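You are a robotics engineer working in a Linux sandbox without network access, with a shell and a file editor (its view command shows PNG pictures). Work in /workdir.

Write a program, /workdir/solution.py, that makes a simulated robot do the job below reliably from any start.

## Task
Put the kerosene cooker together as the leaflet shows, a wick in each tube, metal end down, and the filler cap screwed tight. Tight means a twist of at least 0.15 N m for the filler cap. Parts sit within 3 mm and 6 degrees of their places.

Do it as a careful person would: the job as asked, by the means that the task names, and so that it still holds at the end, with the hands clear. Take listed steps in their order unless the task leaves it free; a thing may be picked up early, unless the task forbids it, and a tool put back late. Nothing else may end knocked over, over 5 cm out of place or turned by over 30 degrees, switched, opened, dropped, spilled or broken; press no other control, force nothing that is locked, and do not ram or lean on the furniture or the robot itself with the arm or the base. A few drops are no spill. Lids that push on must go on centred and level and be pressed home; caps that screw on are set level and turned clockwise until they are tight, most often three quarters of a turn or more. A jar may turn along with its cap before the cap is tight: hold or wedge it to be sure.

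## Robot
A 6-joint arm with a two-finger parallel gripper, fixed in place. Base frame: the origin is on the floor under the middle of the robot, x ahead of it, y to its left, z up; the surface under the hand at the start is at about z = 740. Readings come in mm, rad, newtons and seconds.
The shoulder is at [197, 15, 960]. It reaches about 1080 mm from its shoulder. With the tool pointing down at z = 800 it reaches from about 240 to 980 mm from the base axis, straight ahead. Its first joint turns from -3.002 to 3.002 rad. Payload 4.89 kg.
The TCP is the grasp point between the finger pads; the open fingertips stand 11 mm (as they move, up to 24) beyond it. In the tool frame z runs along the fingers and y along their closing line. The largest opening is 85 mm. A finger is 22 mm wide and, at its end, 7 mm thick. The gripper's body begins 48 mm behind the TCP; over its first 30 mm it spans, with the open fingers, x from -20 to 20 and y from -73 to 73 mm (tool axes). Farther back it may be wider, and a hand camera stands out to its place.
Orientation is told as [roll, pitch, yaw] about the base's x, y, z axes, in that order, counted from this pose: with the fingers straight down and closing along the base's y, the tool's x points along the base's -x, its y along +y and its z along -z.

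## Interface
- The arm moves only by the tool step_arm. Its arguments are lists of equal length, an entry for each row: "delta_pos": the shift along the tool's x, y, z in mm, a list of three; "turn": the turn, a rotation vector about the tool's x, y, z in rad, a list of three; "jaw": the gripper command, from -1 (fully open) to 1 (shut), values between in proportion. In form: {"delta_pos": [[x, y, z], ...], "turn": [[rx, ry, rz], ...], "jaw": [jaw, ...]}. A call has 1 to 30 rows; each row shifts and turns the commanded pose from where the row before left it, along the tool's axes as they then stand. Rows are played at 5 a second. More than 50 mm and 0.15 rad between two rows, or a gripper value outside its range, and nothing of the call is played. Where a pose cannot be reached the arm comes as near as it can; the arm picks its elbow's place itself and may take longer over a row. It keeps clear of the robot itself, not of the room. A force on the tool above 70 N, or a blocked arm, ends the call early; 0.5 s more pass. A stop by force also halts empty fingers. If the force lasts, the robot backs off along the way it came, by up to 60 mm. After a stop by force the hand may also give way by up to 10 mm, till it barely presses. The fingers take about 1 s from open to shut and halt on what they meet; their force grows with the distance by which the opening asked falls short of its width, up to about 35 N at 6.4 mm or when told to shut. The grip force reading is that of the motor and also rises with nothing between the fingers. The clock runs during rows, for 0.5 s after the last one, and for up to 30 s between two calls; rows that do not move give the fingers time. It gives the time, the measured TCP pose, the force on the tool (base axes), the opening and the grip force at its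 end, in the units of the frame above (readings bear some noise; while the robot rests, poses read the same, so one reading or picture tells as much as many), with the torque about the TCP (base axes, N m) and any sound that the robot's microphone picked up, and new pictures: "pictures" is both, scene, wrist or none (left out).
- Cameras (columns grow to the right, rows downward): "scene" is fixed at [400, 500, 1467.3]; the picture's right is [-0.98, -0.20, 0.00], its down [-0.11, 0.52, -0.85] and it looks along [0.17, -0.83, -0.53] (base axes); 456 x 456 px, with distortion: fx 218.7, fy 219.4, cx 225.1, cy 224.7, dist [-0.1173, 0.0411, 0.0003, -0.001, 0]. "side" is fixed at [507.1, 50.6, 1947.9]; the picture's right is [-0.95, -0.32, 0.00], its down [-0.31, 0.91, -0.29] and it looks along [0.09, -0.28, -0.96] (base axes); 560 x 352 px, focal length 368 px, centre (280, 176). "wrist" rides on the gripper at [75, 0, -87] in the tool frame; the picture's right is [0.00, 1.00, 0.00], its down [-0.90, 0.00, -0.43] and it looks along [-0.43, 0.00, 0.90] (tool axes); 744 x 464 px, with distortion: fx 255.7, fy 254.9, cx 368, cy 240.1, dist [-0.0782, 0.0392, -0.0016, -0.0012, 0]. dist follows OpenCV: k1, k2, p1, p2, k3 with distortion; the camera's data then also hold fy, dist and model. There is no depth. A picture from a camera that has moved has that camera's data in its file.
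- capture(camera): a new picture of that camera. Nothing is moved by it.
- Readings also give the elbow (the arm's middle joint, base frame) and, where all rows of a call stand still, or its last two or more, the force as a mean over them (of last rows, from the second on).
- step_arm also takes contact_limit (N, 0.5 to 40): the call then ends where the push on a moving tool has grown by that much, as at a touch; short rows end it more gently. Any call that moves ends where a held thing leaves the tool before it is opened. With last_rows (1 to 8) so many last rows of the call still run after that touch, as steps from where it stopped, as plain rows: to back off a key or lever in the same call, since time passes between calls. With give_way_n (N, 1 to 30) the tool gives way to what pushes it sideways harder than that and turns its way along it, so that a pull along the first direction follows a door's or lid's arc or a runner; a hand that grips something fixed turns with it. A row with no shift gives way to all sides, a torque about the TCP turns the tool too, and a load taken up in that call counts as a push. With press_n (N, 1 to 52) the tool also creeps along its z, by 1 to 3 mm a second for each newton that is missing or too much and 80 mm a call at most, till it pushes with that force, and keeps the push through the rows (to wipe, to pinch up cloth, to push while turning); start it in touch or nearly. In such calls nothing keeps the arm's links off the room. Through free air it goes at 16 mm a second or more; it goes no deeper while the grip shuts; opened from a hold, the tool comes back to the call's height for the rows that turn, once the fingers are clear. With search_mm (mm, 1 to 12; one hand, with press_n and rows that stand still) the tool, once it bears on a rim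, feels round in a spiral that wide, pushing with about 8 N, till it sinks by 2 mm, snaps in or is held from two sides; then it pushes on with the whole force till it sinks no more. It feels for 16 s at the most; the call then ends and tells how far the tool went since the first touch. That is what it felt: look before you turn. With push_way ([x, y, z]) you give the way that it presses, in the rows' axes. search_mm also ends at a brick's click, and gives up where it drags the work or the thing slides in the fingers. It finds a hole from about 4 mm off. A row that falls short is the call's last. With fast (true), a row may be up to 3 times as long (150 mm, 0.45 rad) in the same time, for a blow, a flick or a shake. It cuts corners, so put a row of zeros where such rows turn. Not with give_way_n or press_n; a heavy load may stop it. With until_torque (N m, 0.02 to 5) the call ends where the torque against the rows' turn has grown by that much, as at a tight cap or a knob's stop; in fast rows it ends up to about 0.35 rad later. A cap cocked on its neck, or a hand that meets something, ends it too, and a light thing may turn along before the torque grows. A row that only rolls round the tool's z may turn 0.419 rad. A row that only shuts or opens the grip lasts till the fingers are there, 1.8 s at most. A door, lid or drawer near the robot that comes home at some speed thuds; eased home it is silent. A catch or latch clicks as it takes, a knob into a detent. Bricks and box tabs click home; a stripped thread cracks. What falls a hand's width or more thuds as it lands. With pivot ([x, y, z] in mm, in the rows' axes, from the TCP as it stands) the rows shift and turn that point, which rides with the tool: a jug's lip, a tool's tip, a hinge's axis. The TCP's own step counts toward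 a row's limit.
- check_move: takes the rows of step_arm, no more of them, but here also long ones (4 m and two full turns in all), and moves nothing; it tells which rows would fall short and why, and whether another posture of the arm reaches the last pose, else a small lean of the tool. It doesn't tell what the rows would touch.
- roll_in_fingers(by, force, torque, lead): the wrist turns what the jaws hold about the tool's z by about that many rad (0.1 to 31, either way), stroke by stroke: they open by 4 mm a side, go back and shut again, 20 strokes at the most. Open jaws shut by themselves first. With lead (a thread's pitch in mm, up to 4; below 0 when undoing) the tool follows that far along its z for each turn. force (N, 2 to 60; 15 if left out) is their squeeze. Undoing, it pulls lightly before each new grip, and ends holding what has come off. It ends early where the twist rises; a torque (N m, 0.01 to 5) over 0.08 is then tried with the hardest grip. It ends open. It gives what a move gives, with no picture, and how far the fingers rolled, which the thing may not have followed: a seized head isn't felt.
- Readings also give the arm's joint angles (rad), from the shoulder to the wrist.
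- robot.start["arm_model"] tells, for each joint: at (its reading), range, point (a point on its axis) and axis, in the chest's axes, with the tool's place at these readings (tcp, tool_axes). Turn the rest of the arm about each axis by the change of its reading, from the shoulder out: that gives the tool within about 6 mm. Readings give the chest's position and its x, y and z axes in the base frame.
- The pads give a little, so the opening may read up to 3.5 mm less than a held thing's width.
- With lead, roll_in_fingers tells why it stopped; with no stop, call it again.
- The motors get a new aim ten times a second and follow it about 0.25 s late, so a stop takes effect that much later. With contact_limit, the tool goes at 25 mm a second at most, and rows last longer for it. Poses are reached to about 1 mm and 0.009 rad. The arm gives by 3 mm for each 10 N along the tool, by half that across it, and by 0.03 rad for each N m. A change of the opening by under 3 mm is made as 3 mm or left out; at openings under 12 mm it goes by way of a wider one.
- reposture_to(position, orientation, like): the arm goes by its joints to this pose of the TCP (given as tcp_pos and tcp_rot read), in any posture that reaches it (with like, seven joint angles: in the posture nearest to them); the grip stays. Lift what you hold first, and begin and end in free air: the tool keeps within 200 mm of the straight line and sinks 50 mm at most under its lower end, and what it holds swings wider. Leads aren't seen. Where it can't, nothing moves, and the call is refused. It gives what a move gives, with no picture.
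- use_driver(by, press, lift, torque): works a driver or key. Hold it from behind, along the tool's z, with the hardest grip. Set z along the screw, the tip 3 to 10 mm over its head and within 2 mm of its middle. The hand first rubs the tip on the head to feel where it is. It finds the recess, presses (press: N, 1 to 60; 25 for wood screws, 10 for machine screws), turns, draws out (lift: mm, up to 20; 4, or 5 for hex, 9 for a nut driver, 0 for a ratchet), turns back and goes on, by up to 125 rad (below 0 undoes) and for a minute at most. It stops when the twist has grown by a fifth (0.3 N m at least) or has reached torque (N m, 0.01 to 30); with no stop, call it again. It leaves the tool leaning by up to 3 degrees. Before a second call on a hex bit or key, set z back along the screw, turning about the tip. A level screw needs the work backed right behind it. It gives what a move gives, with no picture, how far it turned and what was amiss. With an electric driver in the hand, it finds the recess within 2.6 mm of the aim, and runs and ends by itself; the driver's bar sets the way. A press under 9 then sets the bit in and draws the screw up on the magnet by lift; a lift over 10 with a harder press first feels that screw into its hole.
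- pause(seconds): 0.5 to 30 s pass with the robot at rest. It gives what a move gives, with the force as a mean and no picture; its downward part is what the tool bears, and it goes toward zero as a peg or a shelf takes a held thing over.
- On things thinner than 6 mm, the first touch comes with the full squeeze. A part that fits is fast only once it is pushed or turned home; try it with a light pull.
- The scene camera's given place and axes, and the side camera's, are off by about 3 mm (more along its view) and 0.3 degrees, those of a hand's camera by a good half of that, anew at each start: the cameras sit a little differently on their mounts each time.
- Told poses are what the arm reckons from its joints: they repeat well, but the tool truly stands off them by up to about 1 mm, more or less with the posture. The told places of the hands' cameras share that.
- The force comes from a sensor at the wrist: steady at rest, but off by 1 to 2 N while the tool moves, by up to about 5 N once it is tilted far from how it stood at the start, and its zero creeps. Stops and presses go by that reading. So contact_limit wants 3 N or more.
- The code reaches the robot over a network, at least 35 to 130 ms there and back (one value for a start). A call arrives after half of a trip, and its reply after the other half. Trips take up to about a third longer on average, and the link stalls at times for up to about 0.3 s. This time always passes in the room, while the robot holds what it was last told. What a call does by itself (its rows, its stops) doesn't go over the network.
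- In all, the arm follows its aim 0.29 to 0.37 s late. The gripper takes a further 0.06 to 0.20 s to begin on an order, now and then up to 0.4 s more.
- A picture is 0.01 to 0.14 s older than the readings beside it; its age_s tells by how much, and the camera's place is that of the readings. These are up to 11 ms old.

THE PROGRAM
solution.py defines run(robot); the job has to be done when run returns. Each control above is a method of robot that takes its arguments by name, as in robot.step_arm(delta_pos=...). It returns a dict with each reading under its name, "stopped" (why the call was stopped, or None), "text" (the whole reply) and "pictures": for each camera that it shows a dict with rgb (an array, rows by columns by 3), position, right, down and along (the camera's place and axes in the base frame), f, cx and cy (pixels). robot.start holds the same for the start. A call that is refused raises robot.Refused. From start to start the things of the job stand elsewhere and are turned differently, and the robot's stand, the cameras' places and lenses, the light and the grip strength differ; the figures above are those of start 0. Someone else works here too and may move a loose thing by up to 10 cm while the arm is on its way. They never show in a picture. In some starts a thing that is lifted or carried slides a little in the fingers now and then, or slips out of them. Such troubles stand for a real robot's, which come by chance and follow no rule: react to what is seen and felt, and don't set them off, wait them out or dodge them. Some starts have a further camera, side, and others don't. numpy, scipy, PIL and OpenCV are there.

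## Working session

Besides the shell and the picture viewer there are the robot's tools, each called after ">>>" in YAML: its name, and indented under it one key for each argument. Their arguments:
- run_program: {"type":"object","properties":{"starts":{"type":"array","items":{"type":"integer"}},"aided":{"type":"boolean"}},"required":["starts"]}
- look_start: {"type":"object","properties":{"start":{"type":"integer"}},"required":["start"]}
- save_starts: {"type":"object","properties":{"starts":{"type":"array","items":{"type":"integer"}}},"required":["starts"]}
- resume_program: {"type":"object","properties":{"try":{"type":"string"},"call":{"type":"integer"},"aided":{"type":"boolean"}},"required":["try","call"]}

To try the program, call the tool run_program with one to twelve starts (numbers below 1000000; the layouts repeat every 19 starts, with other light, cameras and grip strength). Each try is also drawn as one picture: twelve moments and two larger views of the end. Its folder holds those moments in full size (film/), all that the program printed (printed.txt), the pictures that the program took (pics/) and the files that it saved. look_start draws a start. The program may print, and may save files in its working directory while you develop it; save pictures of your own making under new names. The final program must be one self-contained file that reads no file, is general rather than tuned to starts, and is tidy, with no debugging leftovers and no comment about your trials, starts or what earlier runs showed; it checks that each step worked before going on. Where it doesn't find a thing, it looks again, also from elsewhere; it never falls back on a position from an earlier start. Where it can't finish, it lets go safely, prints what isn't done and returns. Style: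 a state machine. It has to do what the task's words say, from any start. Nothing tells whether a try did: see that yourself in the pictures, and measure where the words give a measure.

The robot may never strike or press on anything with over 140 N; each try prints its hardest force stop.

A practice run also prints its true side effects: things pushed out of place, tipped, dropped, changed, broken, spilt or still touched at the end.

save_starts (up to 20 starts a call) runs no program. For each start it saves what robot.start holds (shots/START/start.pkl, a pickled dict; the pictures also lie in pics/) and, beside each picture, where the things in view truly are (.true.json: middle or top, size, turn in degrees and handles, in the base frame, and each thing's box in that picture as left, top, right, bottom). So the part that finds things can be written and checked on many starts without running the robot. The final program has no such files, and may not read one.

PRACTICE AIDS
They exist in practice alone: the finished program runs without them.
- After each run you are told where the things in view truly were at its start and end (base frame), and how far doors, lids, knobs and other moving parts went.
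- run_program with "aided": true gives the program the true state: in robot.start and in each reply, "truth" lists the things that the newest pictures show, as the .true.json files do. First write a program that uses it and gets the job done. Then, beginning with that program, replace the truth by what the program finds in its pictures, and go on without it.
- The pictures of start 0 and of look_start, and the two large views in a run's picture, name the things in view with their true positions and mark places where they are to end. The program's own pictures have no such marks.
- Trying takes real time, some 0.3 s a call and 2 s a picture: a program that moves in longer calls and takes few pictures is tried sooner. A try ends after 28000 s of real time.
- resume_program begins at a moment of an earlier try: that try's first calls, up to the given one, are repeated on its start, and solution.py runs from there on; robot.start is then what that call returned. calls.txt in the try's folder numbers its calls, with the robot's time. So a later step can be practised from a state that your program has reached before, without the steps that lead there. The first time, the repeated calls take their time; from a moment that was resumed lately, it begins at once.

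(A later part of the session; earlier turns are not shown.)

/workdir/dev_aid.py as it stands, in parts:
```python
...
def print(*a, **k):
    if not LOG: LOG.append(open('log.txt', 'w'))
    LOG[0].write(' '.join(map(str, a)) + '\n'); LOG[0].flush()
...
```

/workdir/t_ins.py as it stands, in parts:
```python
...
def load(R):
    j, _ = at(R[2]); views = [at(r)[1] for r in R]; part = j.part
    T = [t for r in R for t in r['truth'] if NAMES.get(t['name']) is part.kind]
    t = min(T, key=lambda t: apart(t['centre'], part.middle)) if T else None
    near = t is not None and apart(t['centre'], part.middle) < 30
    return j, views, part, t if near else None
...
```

View /workdir/runs/031_start216/film.png

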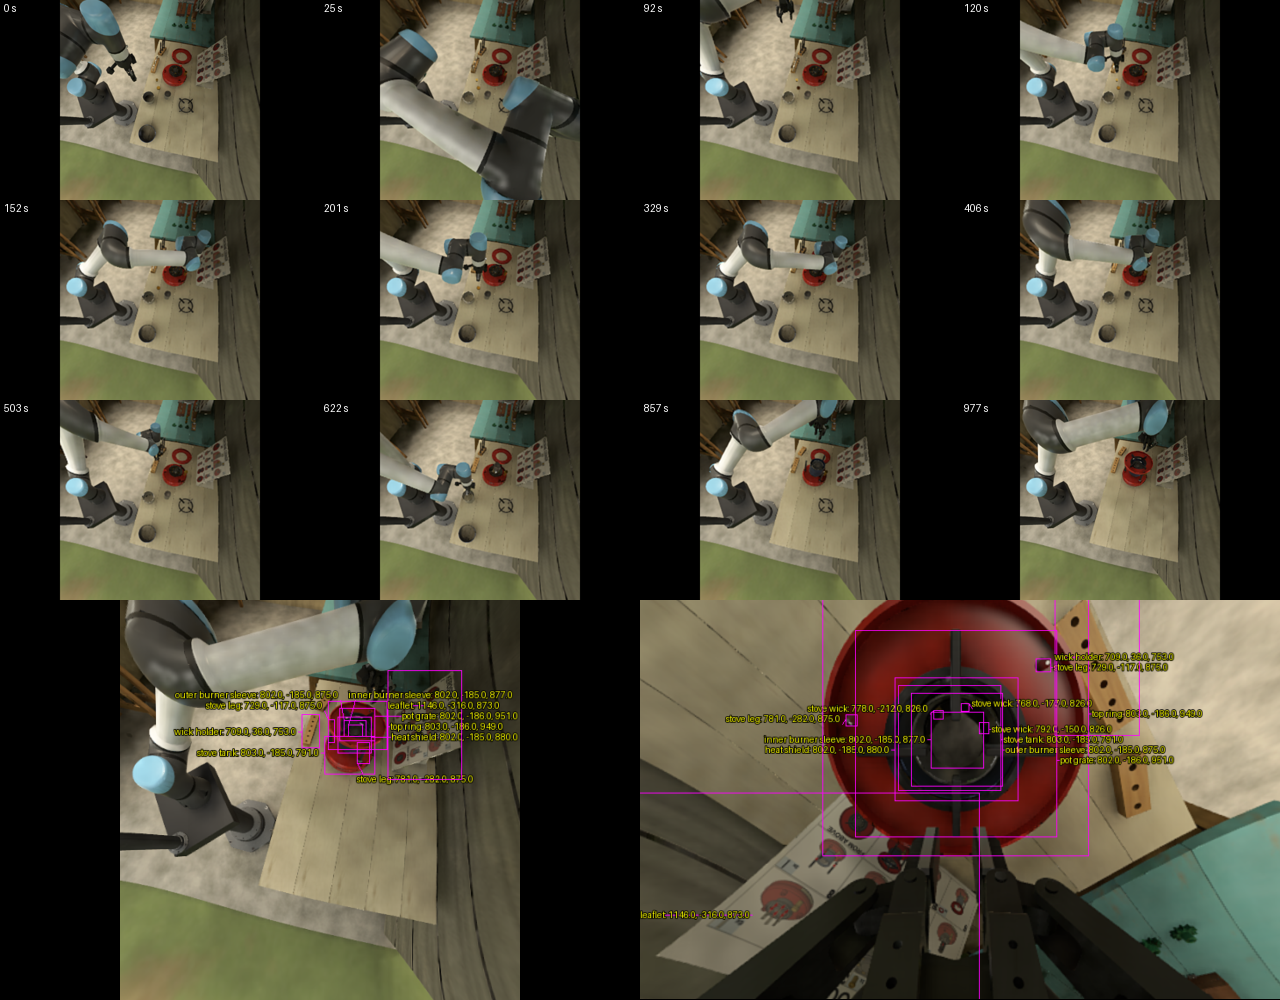

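View /tmp/a.png

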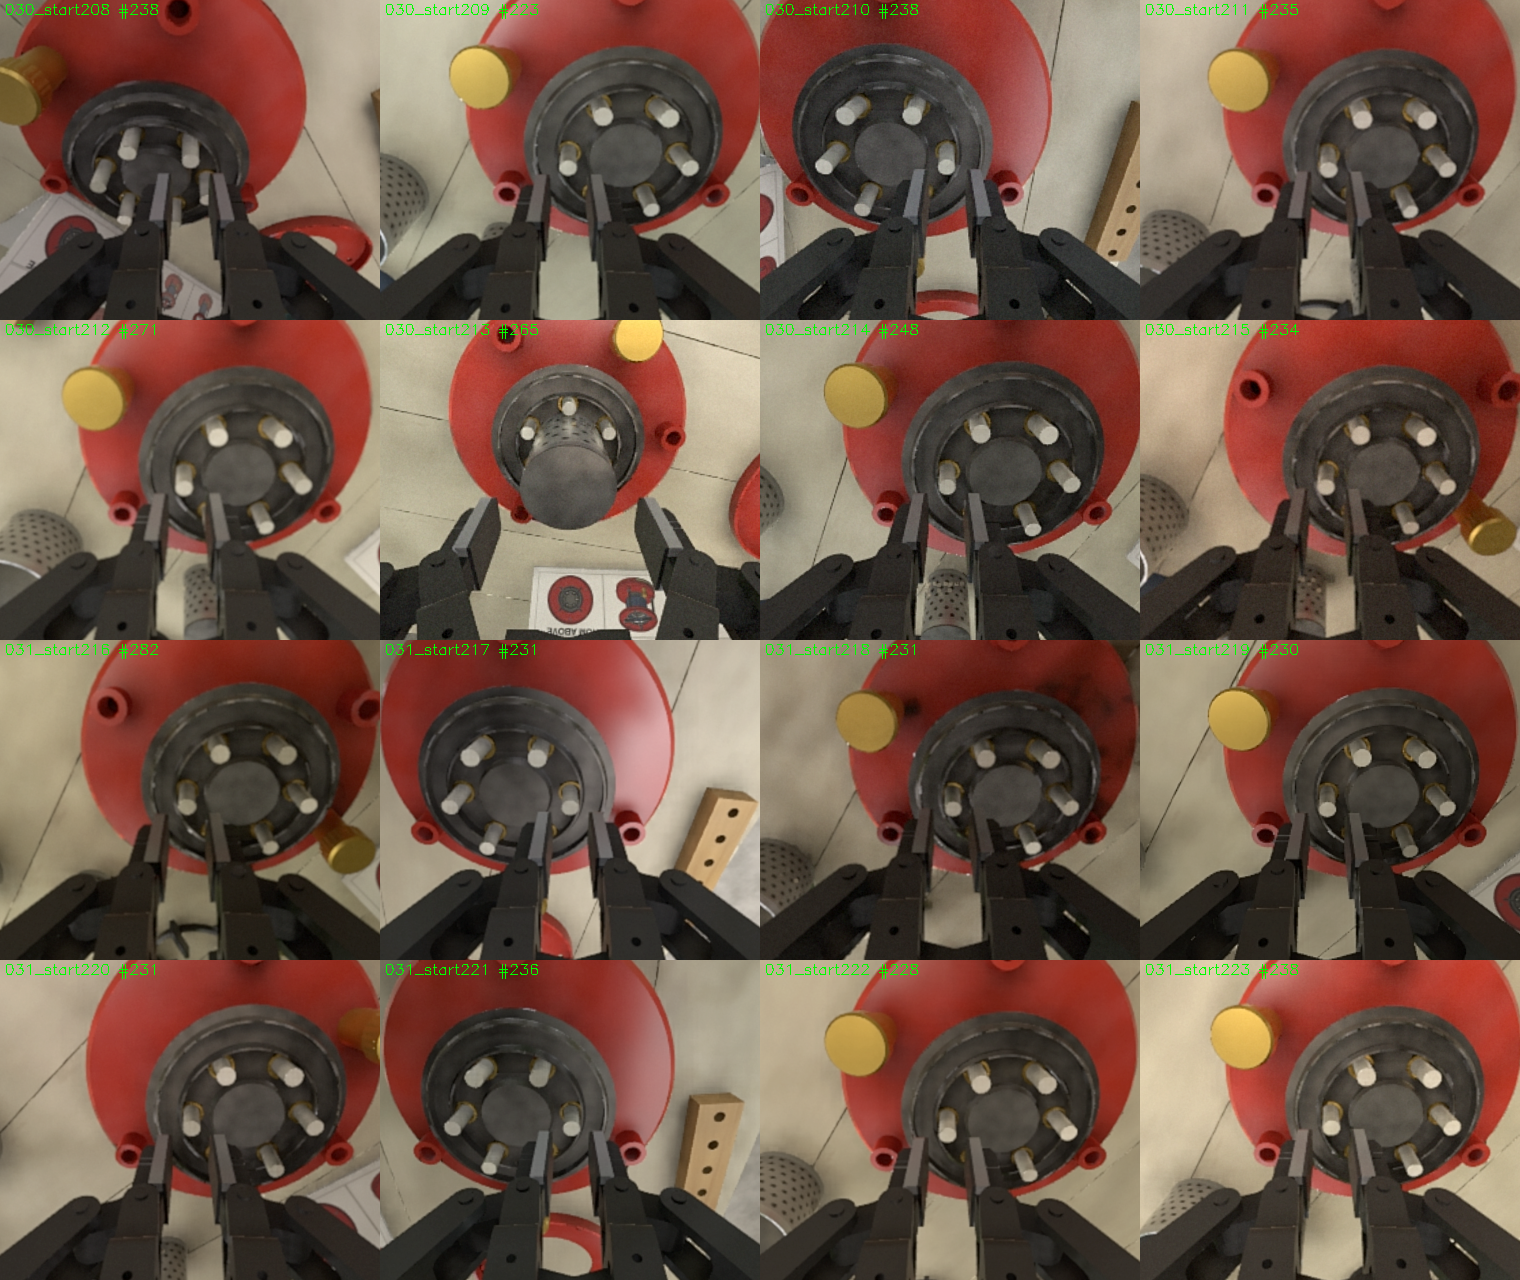

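```bash
cd /workdir && cat runs/031_start216/printed.txt; sed -n 385,462p runs/031_start216/calls.txt | cut -c1-120 | paste - - - ; grep -n "def screw" -A48 solution.py | head -90
```

```text
Setback: the filler cap could not be found.
Setback: the filler cap was not where it was seen.
Setback: the top ring slipped out.
Setback: the top ring did not go in.
Setback: the grate slipped out.
The cooker is put together and its filler cap is tight.
385 832.7 s step_arm	386 835.3 s step_arm	387 837.0 s step_arm
388 838.0 s step_arm	389 840.1 s step_arm	390 841.3 s step_arm
391 842.8 s step_arm	392 845.0 s step_arm	393 846.9 s step_arm
394 852.7 s step_arm	395 852.8 s capture	396 856.7 s step_arm
397 856.7 s capture	398 860.8 s step_arm	399 860.9 s capture
400 864.8 s step_arm	401 874.0 s step_arm	402 874.0 s capture
403 875.2 s step_arm	404 877.8 s step_arm	405 879.6 s step_arm
406 880.7 s step_arm	407 882.9 s step_arm	408 884.8 s step_arm
409 887.1 s step_arm	410 891.9 s step_arm	411 893.5 s step_arm
412 893.5 s capture	413 895.4 s step_arm	414 896.5 s step_arm
415 897.6 s step_arm	416 897.7 s capture	417 899.1 s step_arm
418 901.1 s step_arm	419 902.4 s step_arm	420 902.5 s capture
421 904.6 s step_arm	422 904.6 s capture	423 906.5 s step_arm
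424 906.6 s capture	425 908.1 s step_arm	426 909.1 s step_arm
427 911.6 s step_arm	428 911.7 s capture	429 913.4 s step_arm
430 914.8 s step_arm	431 914.9 s capture	432 919.1 s step_arm
433 928.0 s step_arm	434 928.1 s capture	435 929.2 s step_arm
436 930.2 s step_arm	437 931.3 s step_arm	438 934.0 s step_arm
439 935.4 s step_arm	440 936.9 s step_arm	441 938.5 s step_arm
442 940.0 s step_arm	443 941.8 s step_arm	444 950.9 s step_arm
445 951.0 s capture	446 952.1 s step_arm	447 954.8 s step_arm
448 956.4 s step_arm	449 957.9 s step_arm	450 962.7 s step_arm
451 964.6 s step_arm	452 964.6 s capture	453 967.1 s step_arm
454 967.2 s capture	455 968.8 s step_arm	456 969.9 s step_arm
457 971.8 s step_arm	458 971.9 s capture	459 973.9 s step_arm
460 975.3 s step_arm	461 975.4 s capture	462 977.0 s step_arm
1701:    def screw(self):
1702-        """Turns the cap about the neck's axis until the twist rises."""
1703-        arm, tool, rolled = self.arm, self.bench.over_neck(), 0.0
1704-        arm.opening = CAP.release
1705-        if not tool:
1706-            return self.out_of_reach(self.bench.tank)
1707-        if not arm.move(self.bench.way_up(tool, arm.aim.p[2])[0], tool.shifted(22 * Z)):
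1708-            return self.interrupted()
1709-        if not self.measure_tank(self.look()):
1710-            return self.tank_moved()
1711-        tool = self.bench.over_neck() or tool
1712-        arm.feel(tool.p - arm.aim.p, 5)
1713-        arm.settle(tool, tip_reach(CAP.width) * Z)
1714-        while rolled < 30 and not (arm.stopped and rolled):
1715-            rolled += arm.roll(by=16, force=20, torque=CAP_TORQUE, lead=CAP_PITCH) + 0.01
1716-        twisted = "torque asked" in arm.stopped
1717-        self.tight = twisted and rolled > CAP_SINKS / CAP_PITCH * np.pi
1718-        if twisted and not self.tight:
1719-            arm.roll(by=-rolled - 3, force=20, lead=-CAP_PITCH)
1720-        arm.grip(CAP.release)
1721-        self.back_off()
1722-        if not self.tight:
1723-            return self.setback("the filler cap did not get tight", self.retake)
1724-        self.part.take_off()
1725-        self.part.put_on(self.bench.tank, self.seat.shifted(-CAP_SINKS * Z))
1726-        return self.check
1727-
1728-    # -- when something is amiss
1729-
1730-    def search(self):
1731-        """Looks for the wanted thing round its last place, and the next times all over the table."""
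1732-        thing, kind, others = self.wanted, self.wanted.kind, self.bench.others(self.wanted)
1733-        if self.searches > len(SWEEPS):
1734-            self.trouble = f"the {kind.name} could not be found"
1735-            return self.give_up
1736-        if self.searches:
1737-            views = self.sweep(SWEEPS[self.searches - 1])
1738-            chart = self.chart(views, [v.tool.p for v in views], 350)
1739-        else:
1740-            views = self.look_around(thing.middle)
1741-            chart = self.chart(views, [thing.middle], 200 + kind.radius)
1742-        self.searches += 1
1743-
1744-        def scenery(pose):
1745-            return thing.handled and apart(pose.p, self.rest.p) > 20 and unchanged(self.views, views, thing, pose)
1746-
1747-        least = kind.likeness / (4 if kind.tumbles else 1)
1748-        leads = chart.leads(thing, others, thing.tilts)
1749-        self.leads = [pose for likeness, pose in leads if likeness > least and not scenery(pose)][:4]
```

```bash
cd /workdir && cat > t_six2.py <<'EOF'
# for each unaided try: the picture (before the inner sleeve) in which the finger-hidden sixth tube shows
import sys, glob, json, cv2, numpy as np
ims = []
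for d in sorted(p for k in sys.argv[2:] for p in glob.glob(f'/workdir/runs/{k}_*')):
    roll = max(int(l.split()[0]) for l in open(d + '/calls.txt') if 'roll_in' in l)
    P = []
    for f in sorted(glob.glob(d + '/pics/*_wrist.json'), key=lambda f: int(f.split('/')[-1].split('_')[0])):
        j = json.load(open(f)); down, along = np.array(j['down']), np.array(j['along'])
        x, z = -0.9 * down - 0.43 * along, -0.43 * down + 0.9 * along
        P.append((int(f.split('/')[-1].split('_')[0]), f[:-4] + 'png', np.array(j['position']) - 75 * x + 87 * z))
    tank = P[-1][2][:2]
    low = [p for p in P if p[0] > roll + 4]
    k = next(i for i, p in enumerate(low) if i >= 18 and np.linalg.norm(p[2][:2] - tank) > 130 and p[2][1] < tank[1] and p[2][2] < 960)
    o = int(sys.argv[1])
    if d.endswith('213'): o -= int(4)
    im = cv2.imread(low[k + o][1])[90:410, 180:560]
    im = (255 * (im / 255) ** 0.8).astype(np.uint8)
    cv2.putText(im, d.split('/')[-1] + ' #%d' % low[k + o][0], (4, 14), 0, 0.5, (0, 255, 0))
    ims.append(im)
while len(ims) % 4: ims.append(ims[0] * 0)
cv2.imwrite('/tmp/a.png', np.vstack([np.hstack(ims[i:i + 4]) for i in range(0, len(ims), 4)]))
EOF
python3 t_six2.py -2 030 031
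```

```text
(no output)
```

View /tmp/a.png

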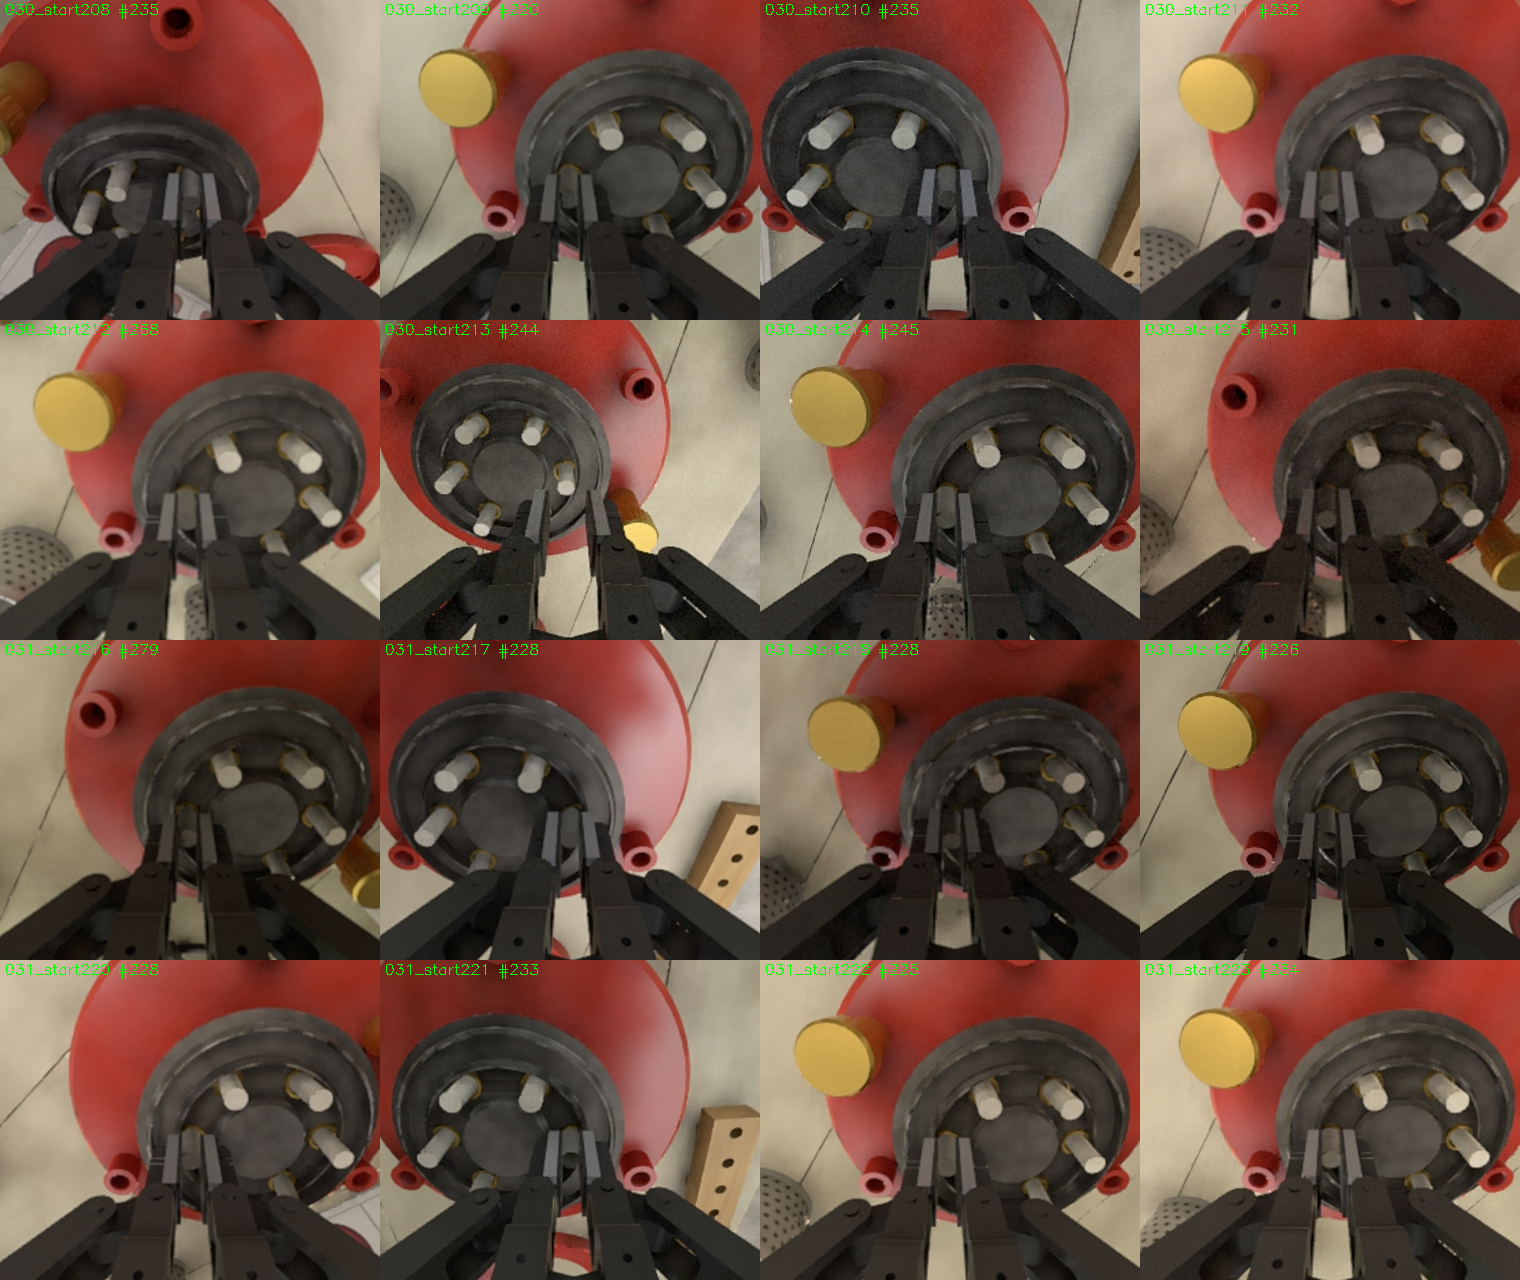

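```bash
cd /workdir && cat > t_six3.py <<'EOF'
# for each unaided try: the check pictures after the fifth and the sixth wick, side by side
import sys, glob, json, cv2, numpy as np
ims = []
for d in sorted(p for k in sys.argv[1:] for p in glob.glob(f'/workdir/runs/{k}_*')):
    roll = max(int(l.split()[0]) for l in open(d + '/calls.txt') if 'roll_in' in l)
    P = []
    for f in sorted(glob.glob(d + '/pics/*_wrist.json'), key=lambda f: int(f.split('/')[-1].split('_')[0])):
        j = json.load(open(f)); down, along = np.array(j['down']), np.array(j['along'])
        x, z = -0.9 * down - 0.43 * along, -0.43 * down + 0.9 * along
        P.append((int(f.split('/')[-1].split('_')[0]), f[:-4] + 'png', np.array(j['position']) - 75 * x + 87 * z))
    tank = P[-1][2][:2]
    low = [p for p in P if p[0] > roll + 4]
    near = [np.linalg.norm(p[2][:2] - tank) < 75 for p in low]
    ends = [i for i in range(len(low) - 1) if near[i] and not near[i + 1] and low[i][2][2] < 925]
    print(d[-12:], [(low[i][0], int(low[i][2][2])) for i in ends])
    i = ends[4]
    im = cv2.imread(low[i][1])[90:410, 180:560]
    im = (255 * (im / 255) ** 0.8).astype(np.uint8)
    cv2.putText(im, d.split('/')[-1] + ' #%d' % low[i][0], (4, 14), 0, 0.5, (0, 255, 0))
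    ims.append(im)
while len(ims) % 4: ims.append(ims[0] * 0)
cv2.imwrite('/tmp/a.png', np.vstack([np.hstack(ims[i:i + 4]) for i in range(0, len(ims), 4)]))
EOF
python3 t_six3.py 030 031
```

```text
030_start208 [(126, 902), (145, 902), (169, 902), (188, 899), (212, 901), (238, 901)]
030_start209 [(114, 900), (139, 902), (159, 901), (181, 900), (204, 901), (223, 900)]
030_start210 [(118, 900), (144, 900), (165, 901), (191, 902), (215, 900), (238, 901)]
030_start211 [(98, 891), (119, 901), (140, 900), (163, 901), (189, 901), (213, 901), (235, 901)]
030_start212 [(157, 901), (179, 900), (200, 900), (222, 903), (246, 902), (271, 900)]
030_start213 [(122, 901), (149, 901), (173, 900), (199, 900), (218, 901), (244, 900)]
030_start214 [(127, 901), (150, 900), (176, 901), (201, 901), (225, 902), (248, 901)]
030_start215 [(122, 902), (148, 900), (171, 901), (193, 900), (214, 901), (234, 901)]
031_start216 [(132, 877), (149, 893), (170, 901), (192, 902), (214, 899), (238, 900), (258, 905), (282, 901)]
031_start217 [(120, 902), (143, 901), (167, 900), (189, 900), (209, 901), (231, 900)]
031_start218 [(116, 900), (138, 900), (162, 900), (185, 901), (209, 904), (231, 901)]
031_start219 [(113, 902), (141, 901), (164, 901), (185, 900), (207, 900), (230, 901)]
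031_start220 [(118, 900), (142, 900), (163, 901), (188, 900), (210, 901), (231, 901)]
031_start221 [(88, 886), (115, 902), (140, 901), (168, 904), (191, 902), (216, 901), (236, 901)]
031_start222 [(109, 902), (134, 901), (156, 901), (180, 901), (206, 900), (228, 900)]
031_start223 [(117, 900), (144, 901), (169, 900), (194, 901), (218, 900), (238, 901)]
```

View /tmp/a.png

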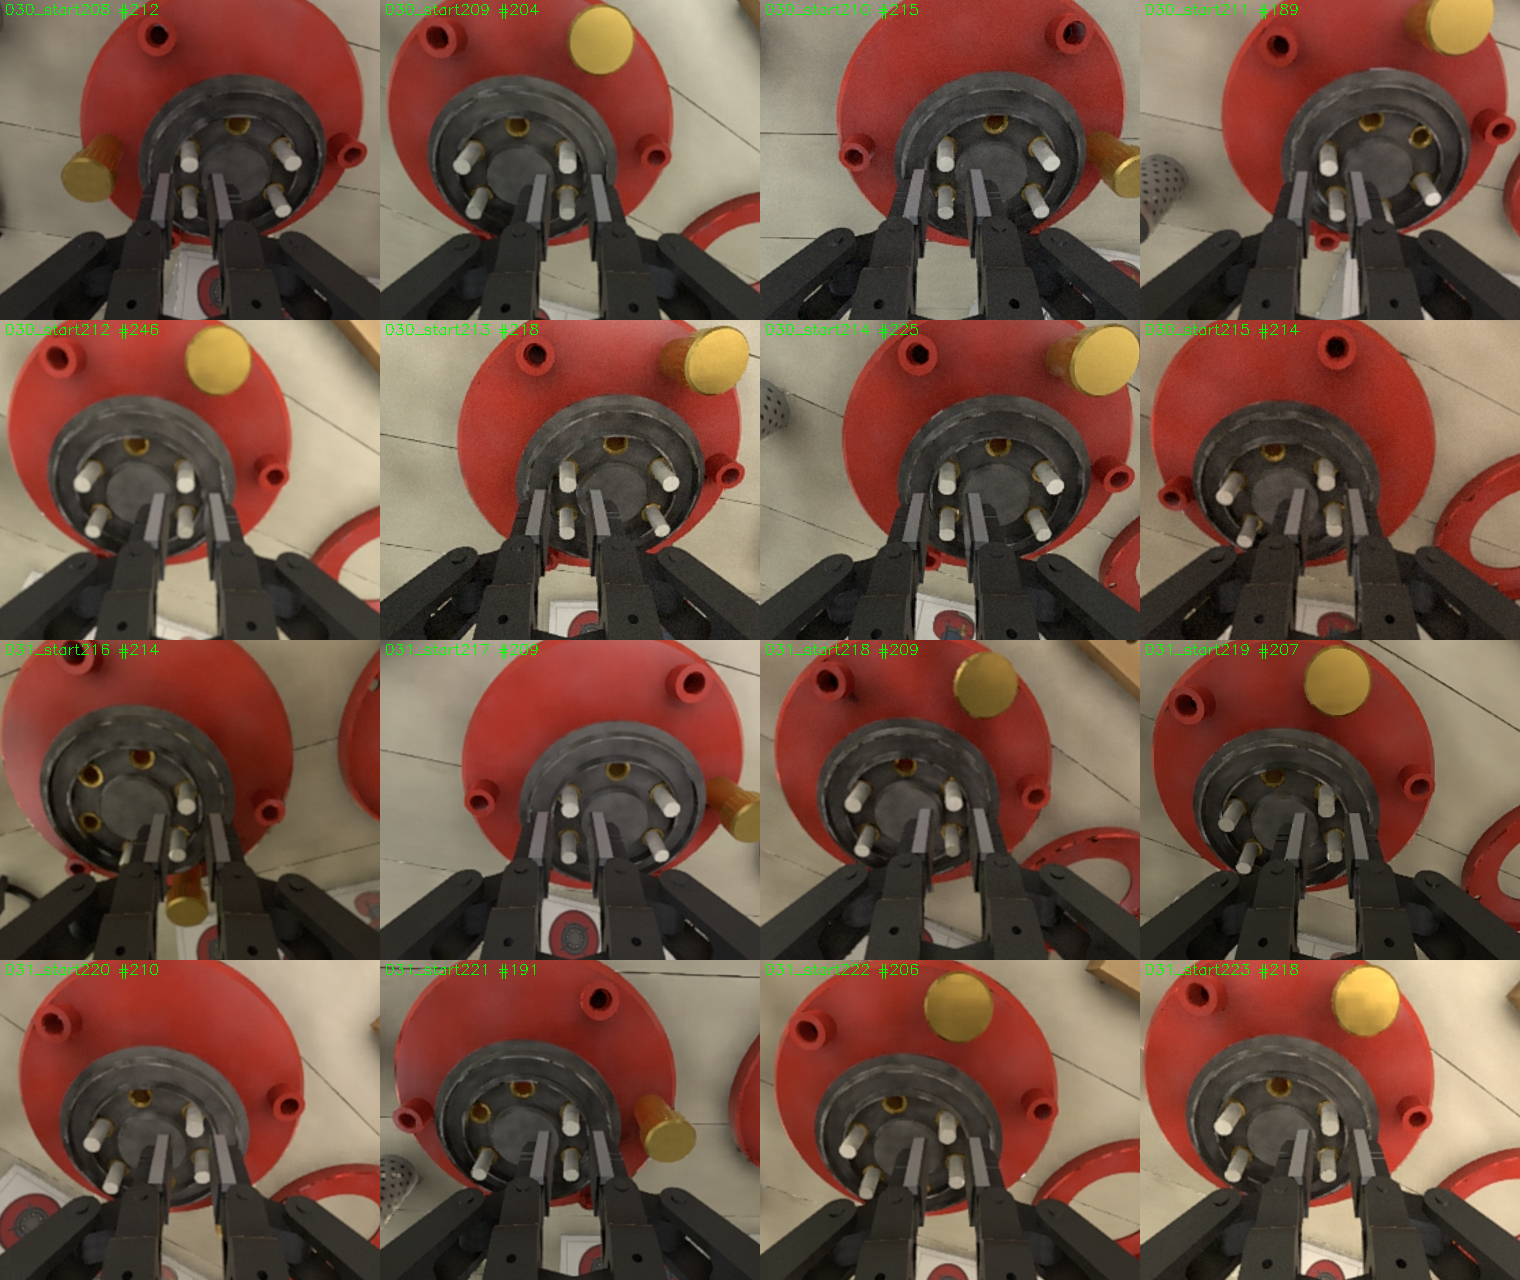

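```bash
cd /workdir && sed -i 's/i = ends\[4\]/i = ends[-2]/; s/{k}_\*/{k}*/' t_six3.py && python3 t_six3.py 030_start211 031_start216 031_start221 >/dev/null; md5sum solution.py runs/031_start223/solution.py runs/030_start208/solution.py; grep -nE "open\(|pickle|truth|imwrite|imread|\.log\(|TODO|start [0-9]|trial|earlier run" solution.py | head; grep -n "print(" solution.py; grep -n "^import\|^from" solution.py; sed -n 1,30p solution.py; python3 -m pyflakes solution.py 2>&1 | head
```

```text
9c5b42996f49627ffa953a83872ca91e  solution.py
9c5b42996f49627ffa953a83872ca91e  runs/031_start223/solution.py
9c5b42996f49627ffa953a83872ca91e  runs/030_start208/solution.py
652:                yield end * np.log(mottle * grey[disc].mean() / (fine[disc].std() + 1e-3)) / 0.4
1382:        print(f"Setback: {trouble}.")
1843:            print(f"Stopped: {self.trouble}. Not put in: {', '.join(kind.name for kind in self.to_do)}.")
1845:            print("The cooker is put together and its filler cap is tight.")
6:from collections import namedtuple
7:from dataclasses import dataclass
8:from itertools import product
10:import cv2
11:import numpy as np
12:from scipy.spatial.transform import Rotation
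"""Assembles the kerosene cooker in the leaflet's order, by wrist camera and touch.

Lengths are in mm, angles in rad, forces in N. A part's frame has its origin in
the middle of its underside and z along its axis; the tank's x points at its neck.
"""
from collections import namedtuple
from dataclasses import dataclass
from itertools import product

import cv2
import numpy as np
from scipy.spatial.transform import Rotation

# ---------------------------------------------------------------- geometry

X, Y, Z = np.eye(3)
TOOL_DOWN = np.diag([-1.0, 1.0, -1.0])


def turn(vector):
    return Rotation.from_rotvec(vector).as_matrix()


def turn_vector(matrix):
    return Rotation.from_matrix(matrix).as_rotvec()


def unit(v):
    return v / np.linalg.norm(v, axis=-1, keepdims=True)

python3.13: No module named pyflakes
```

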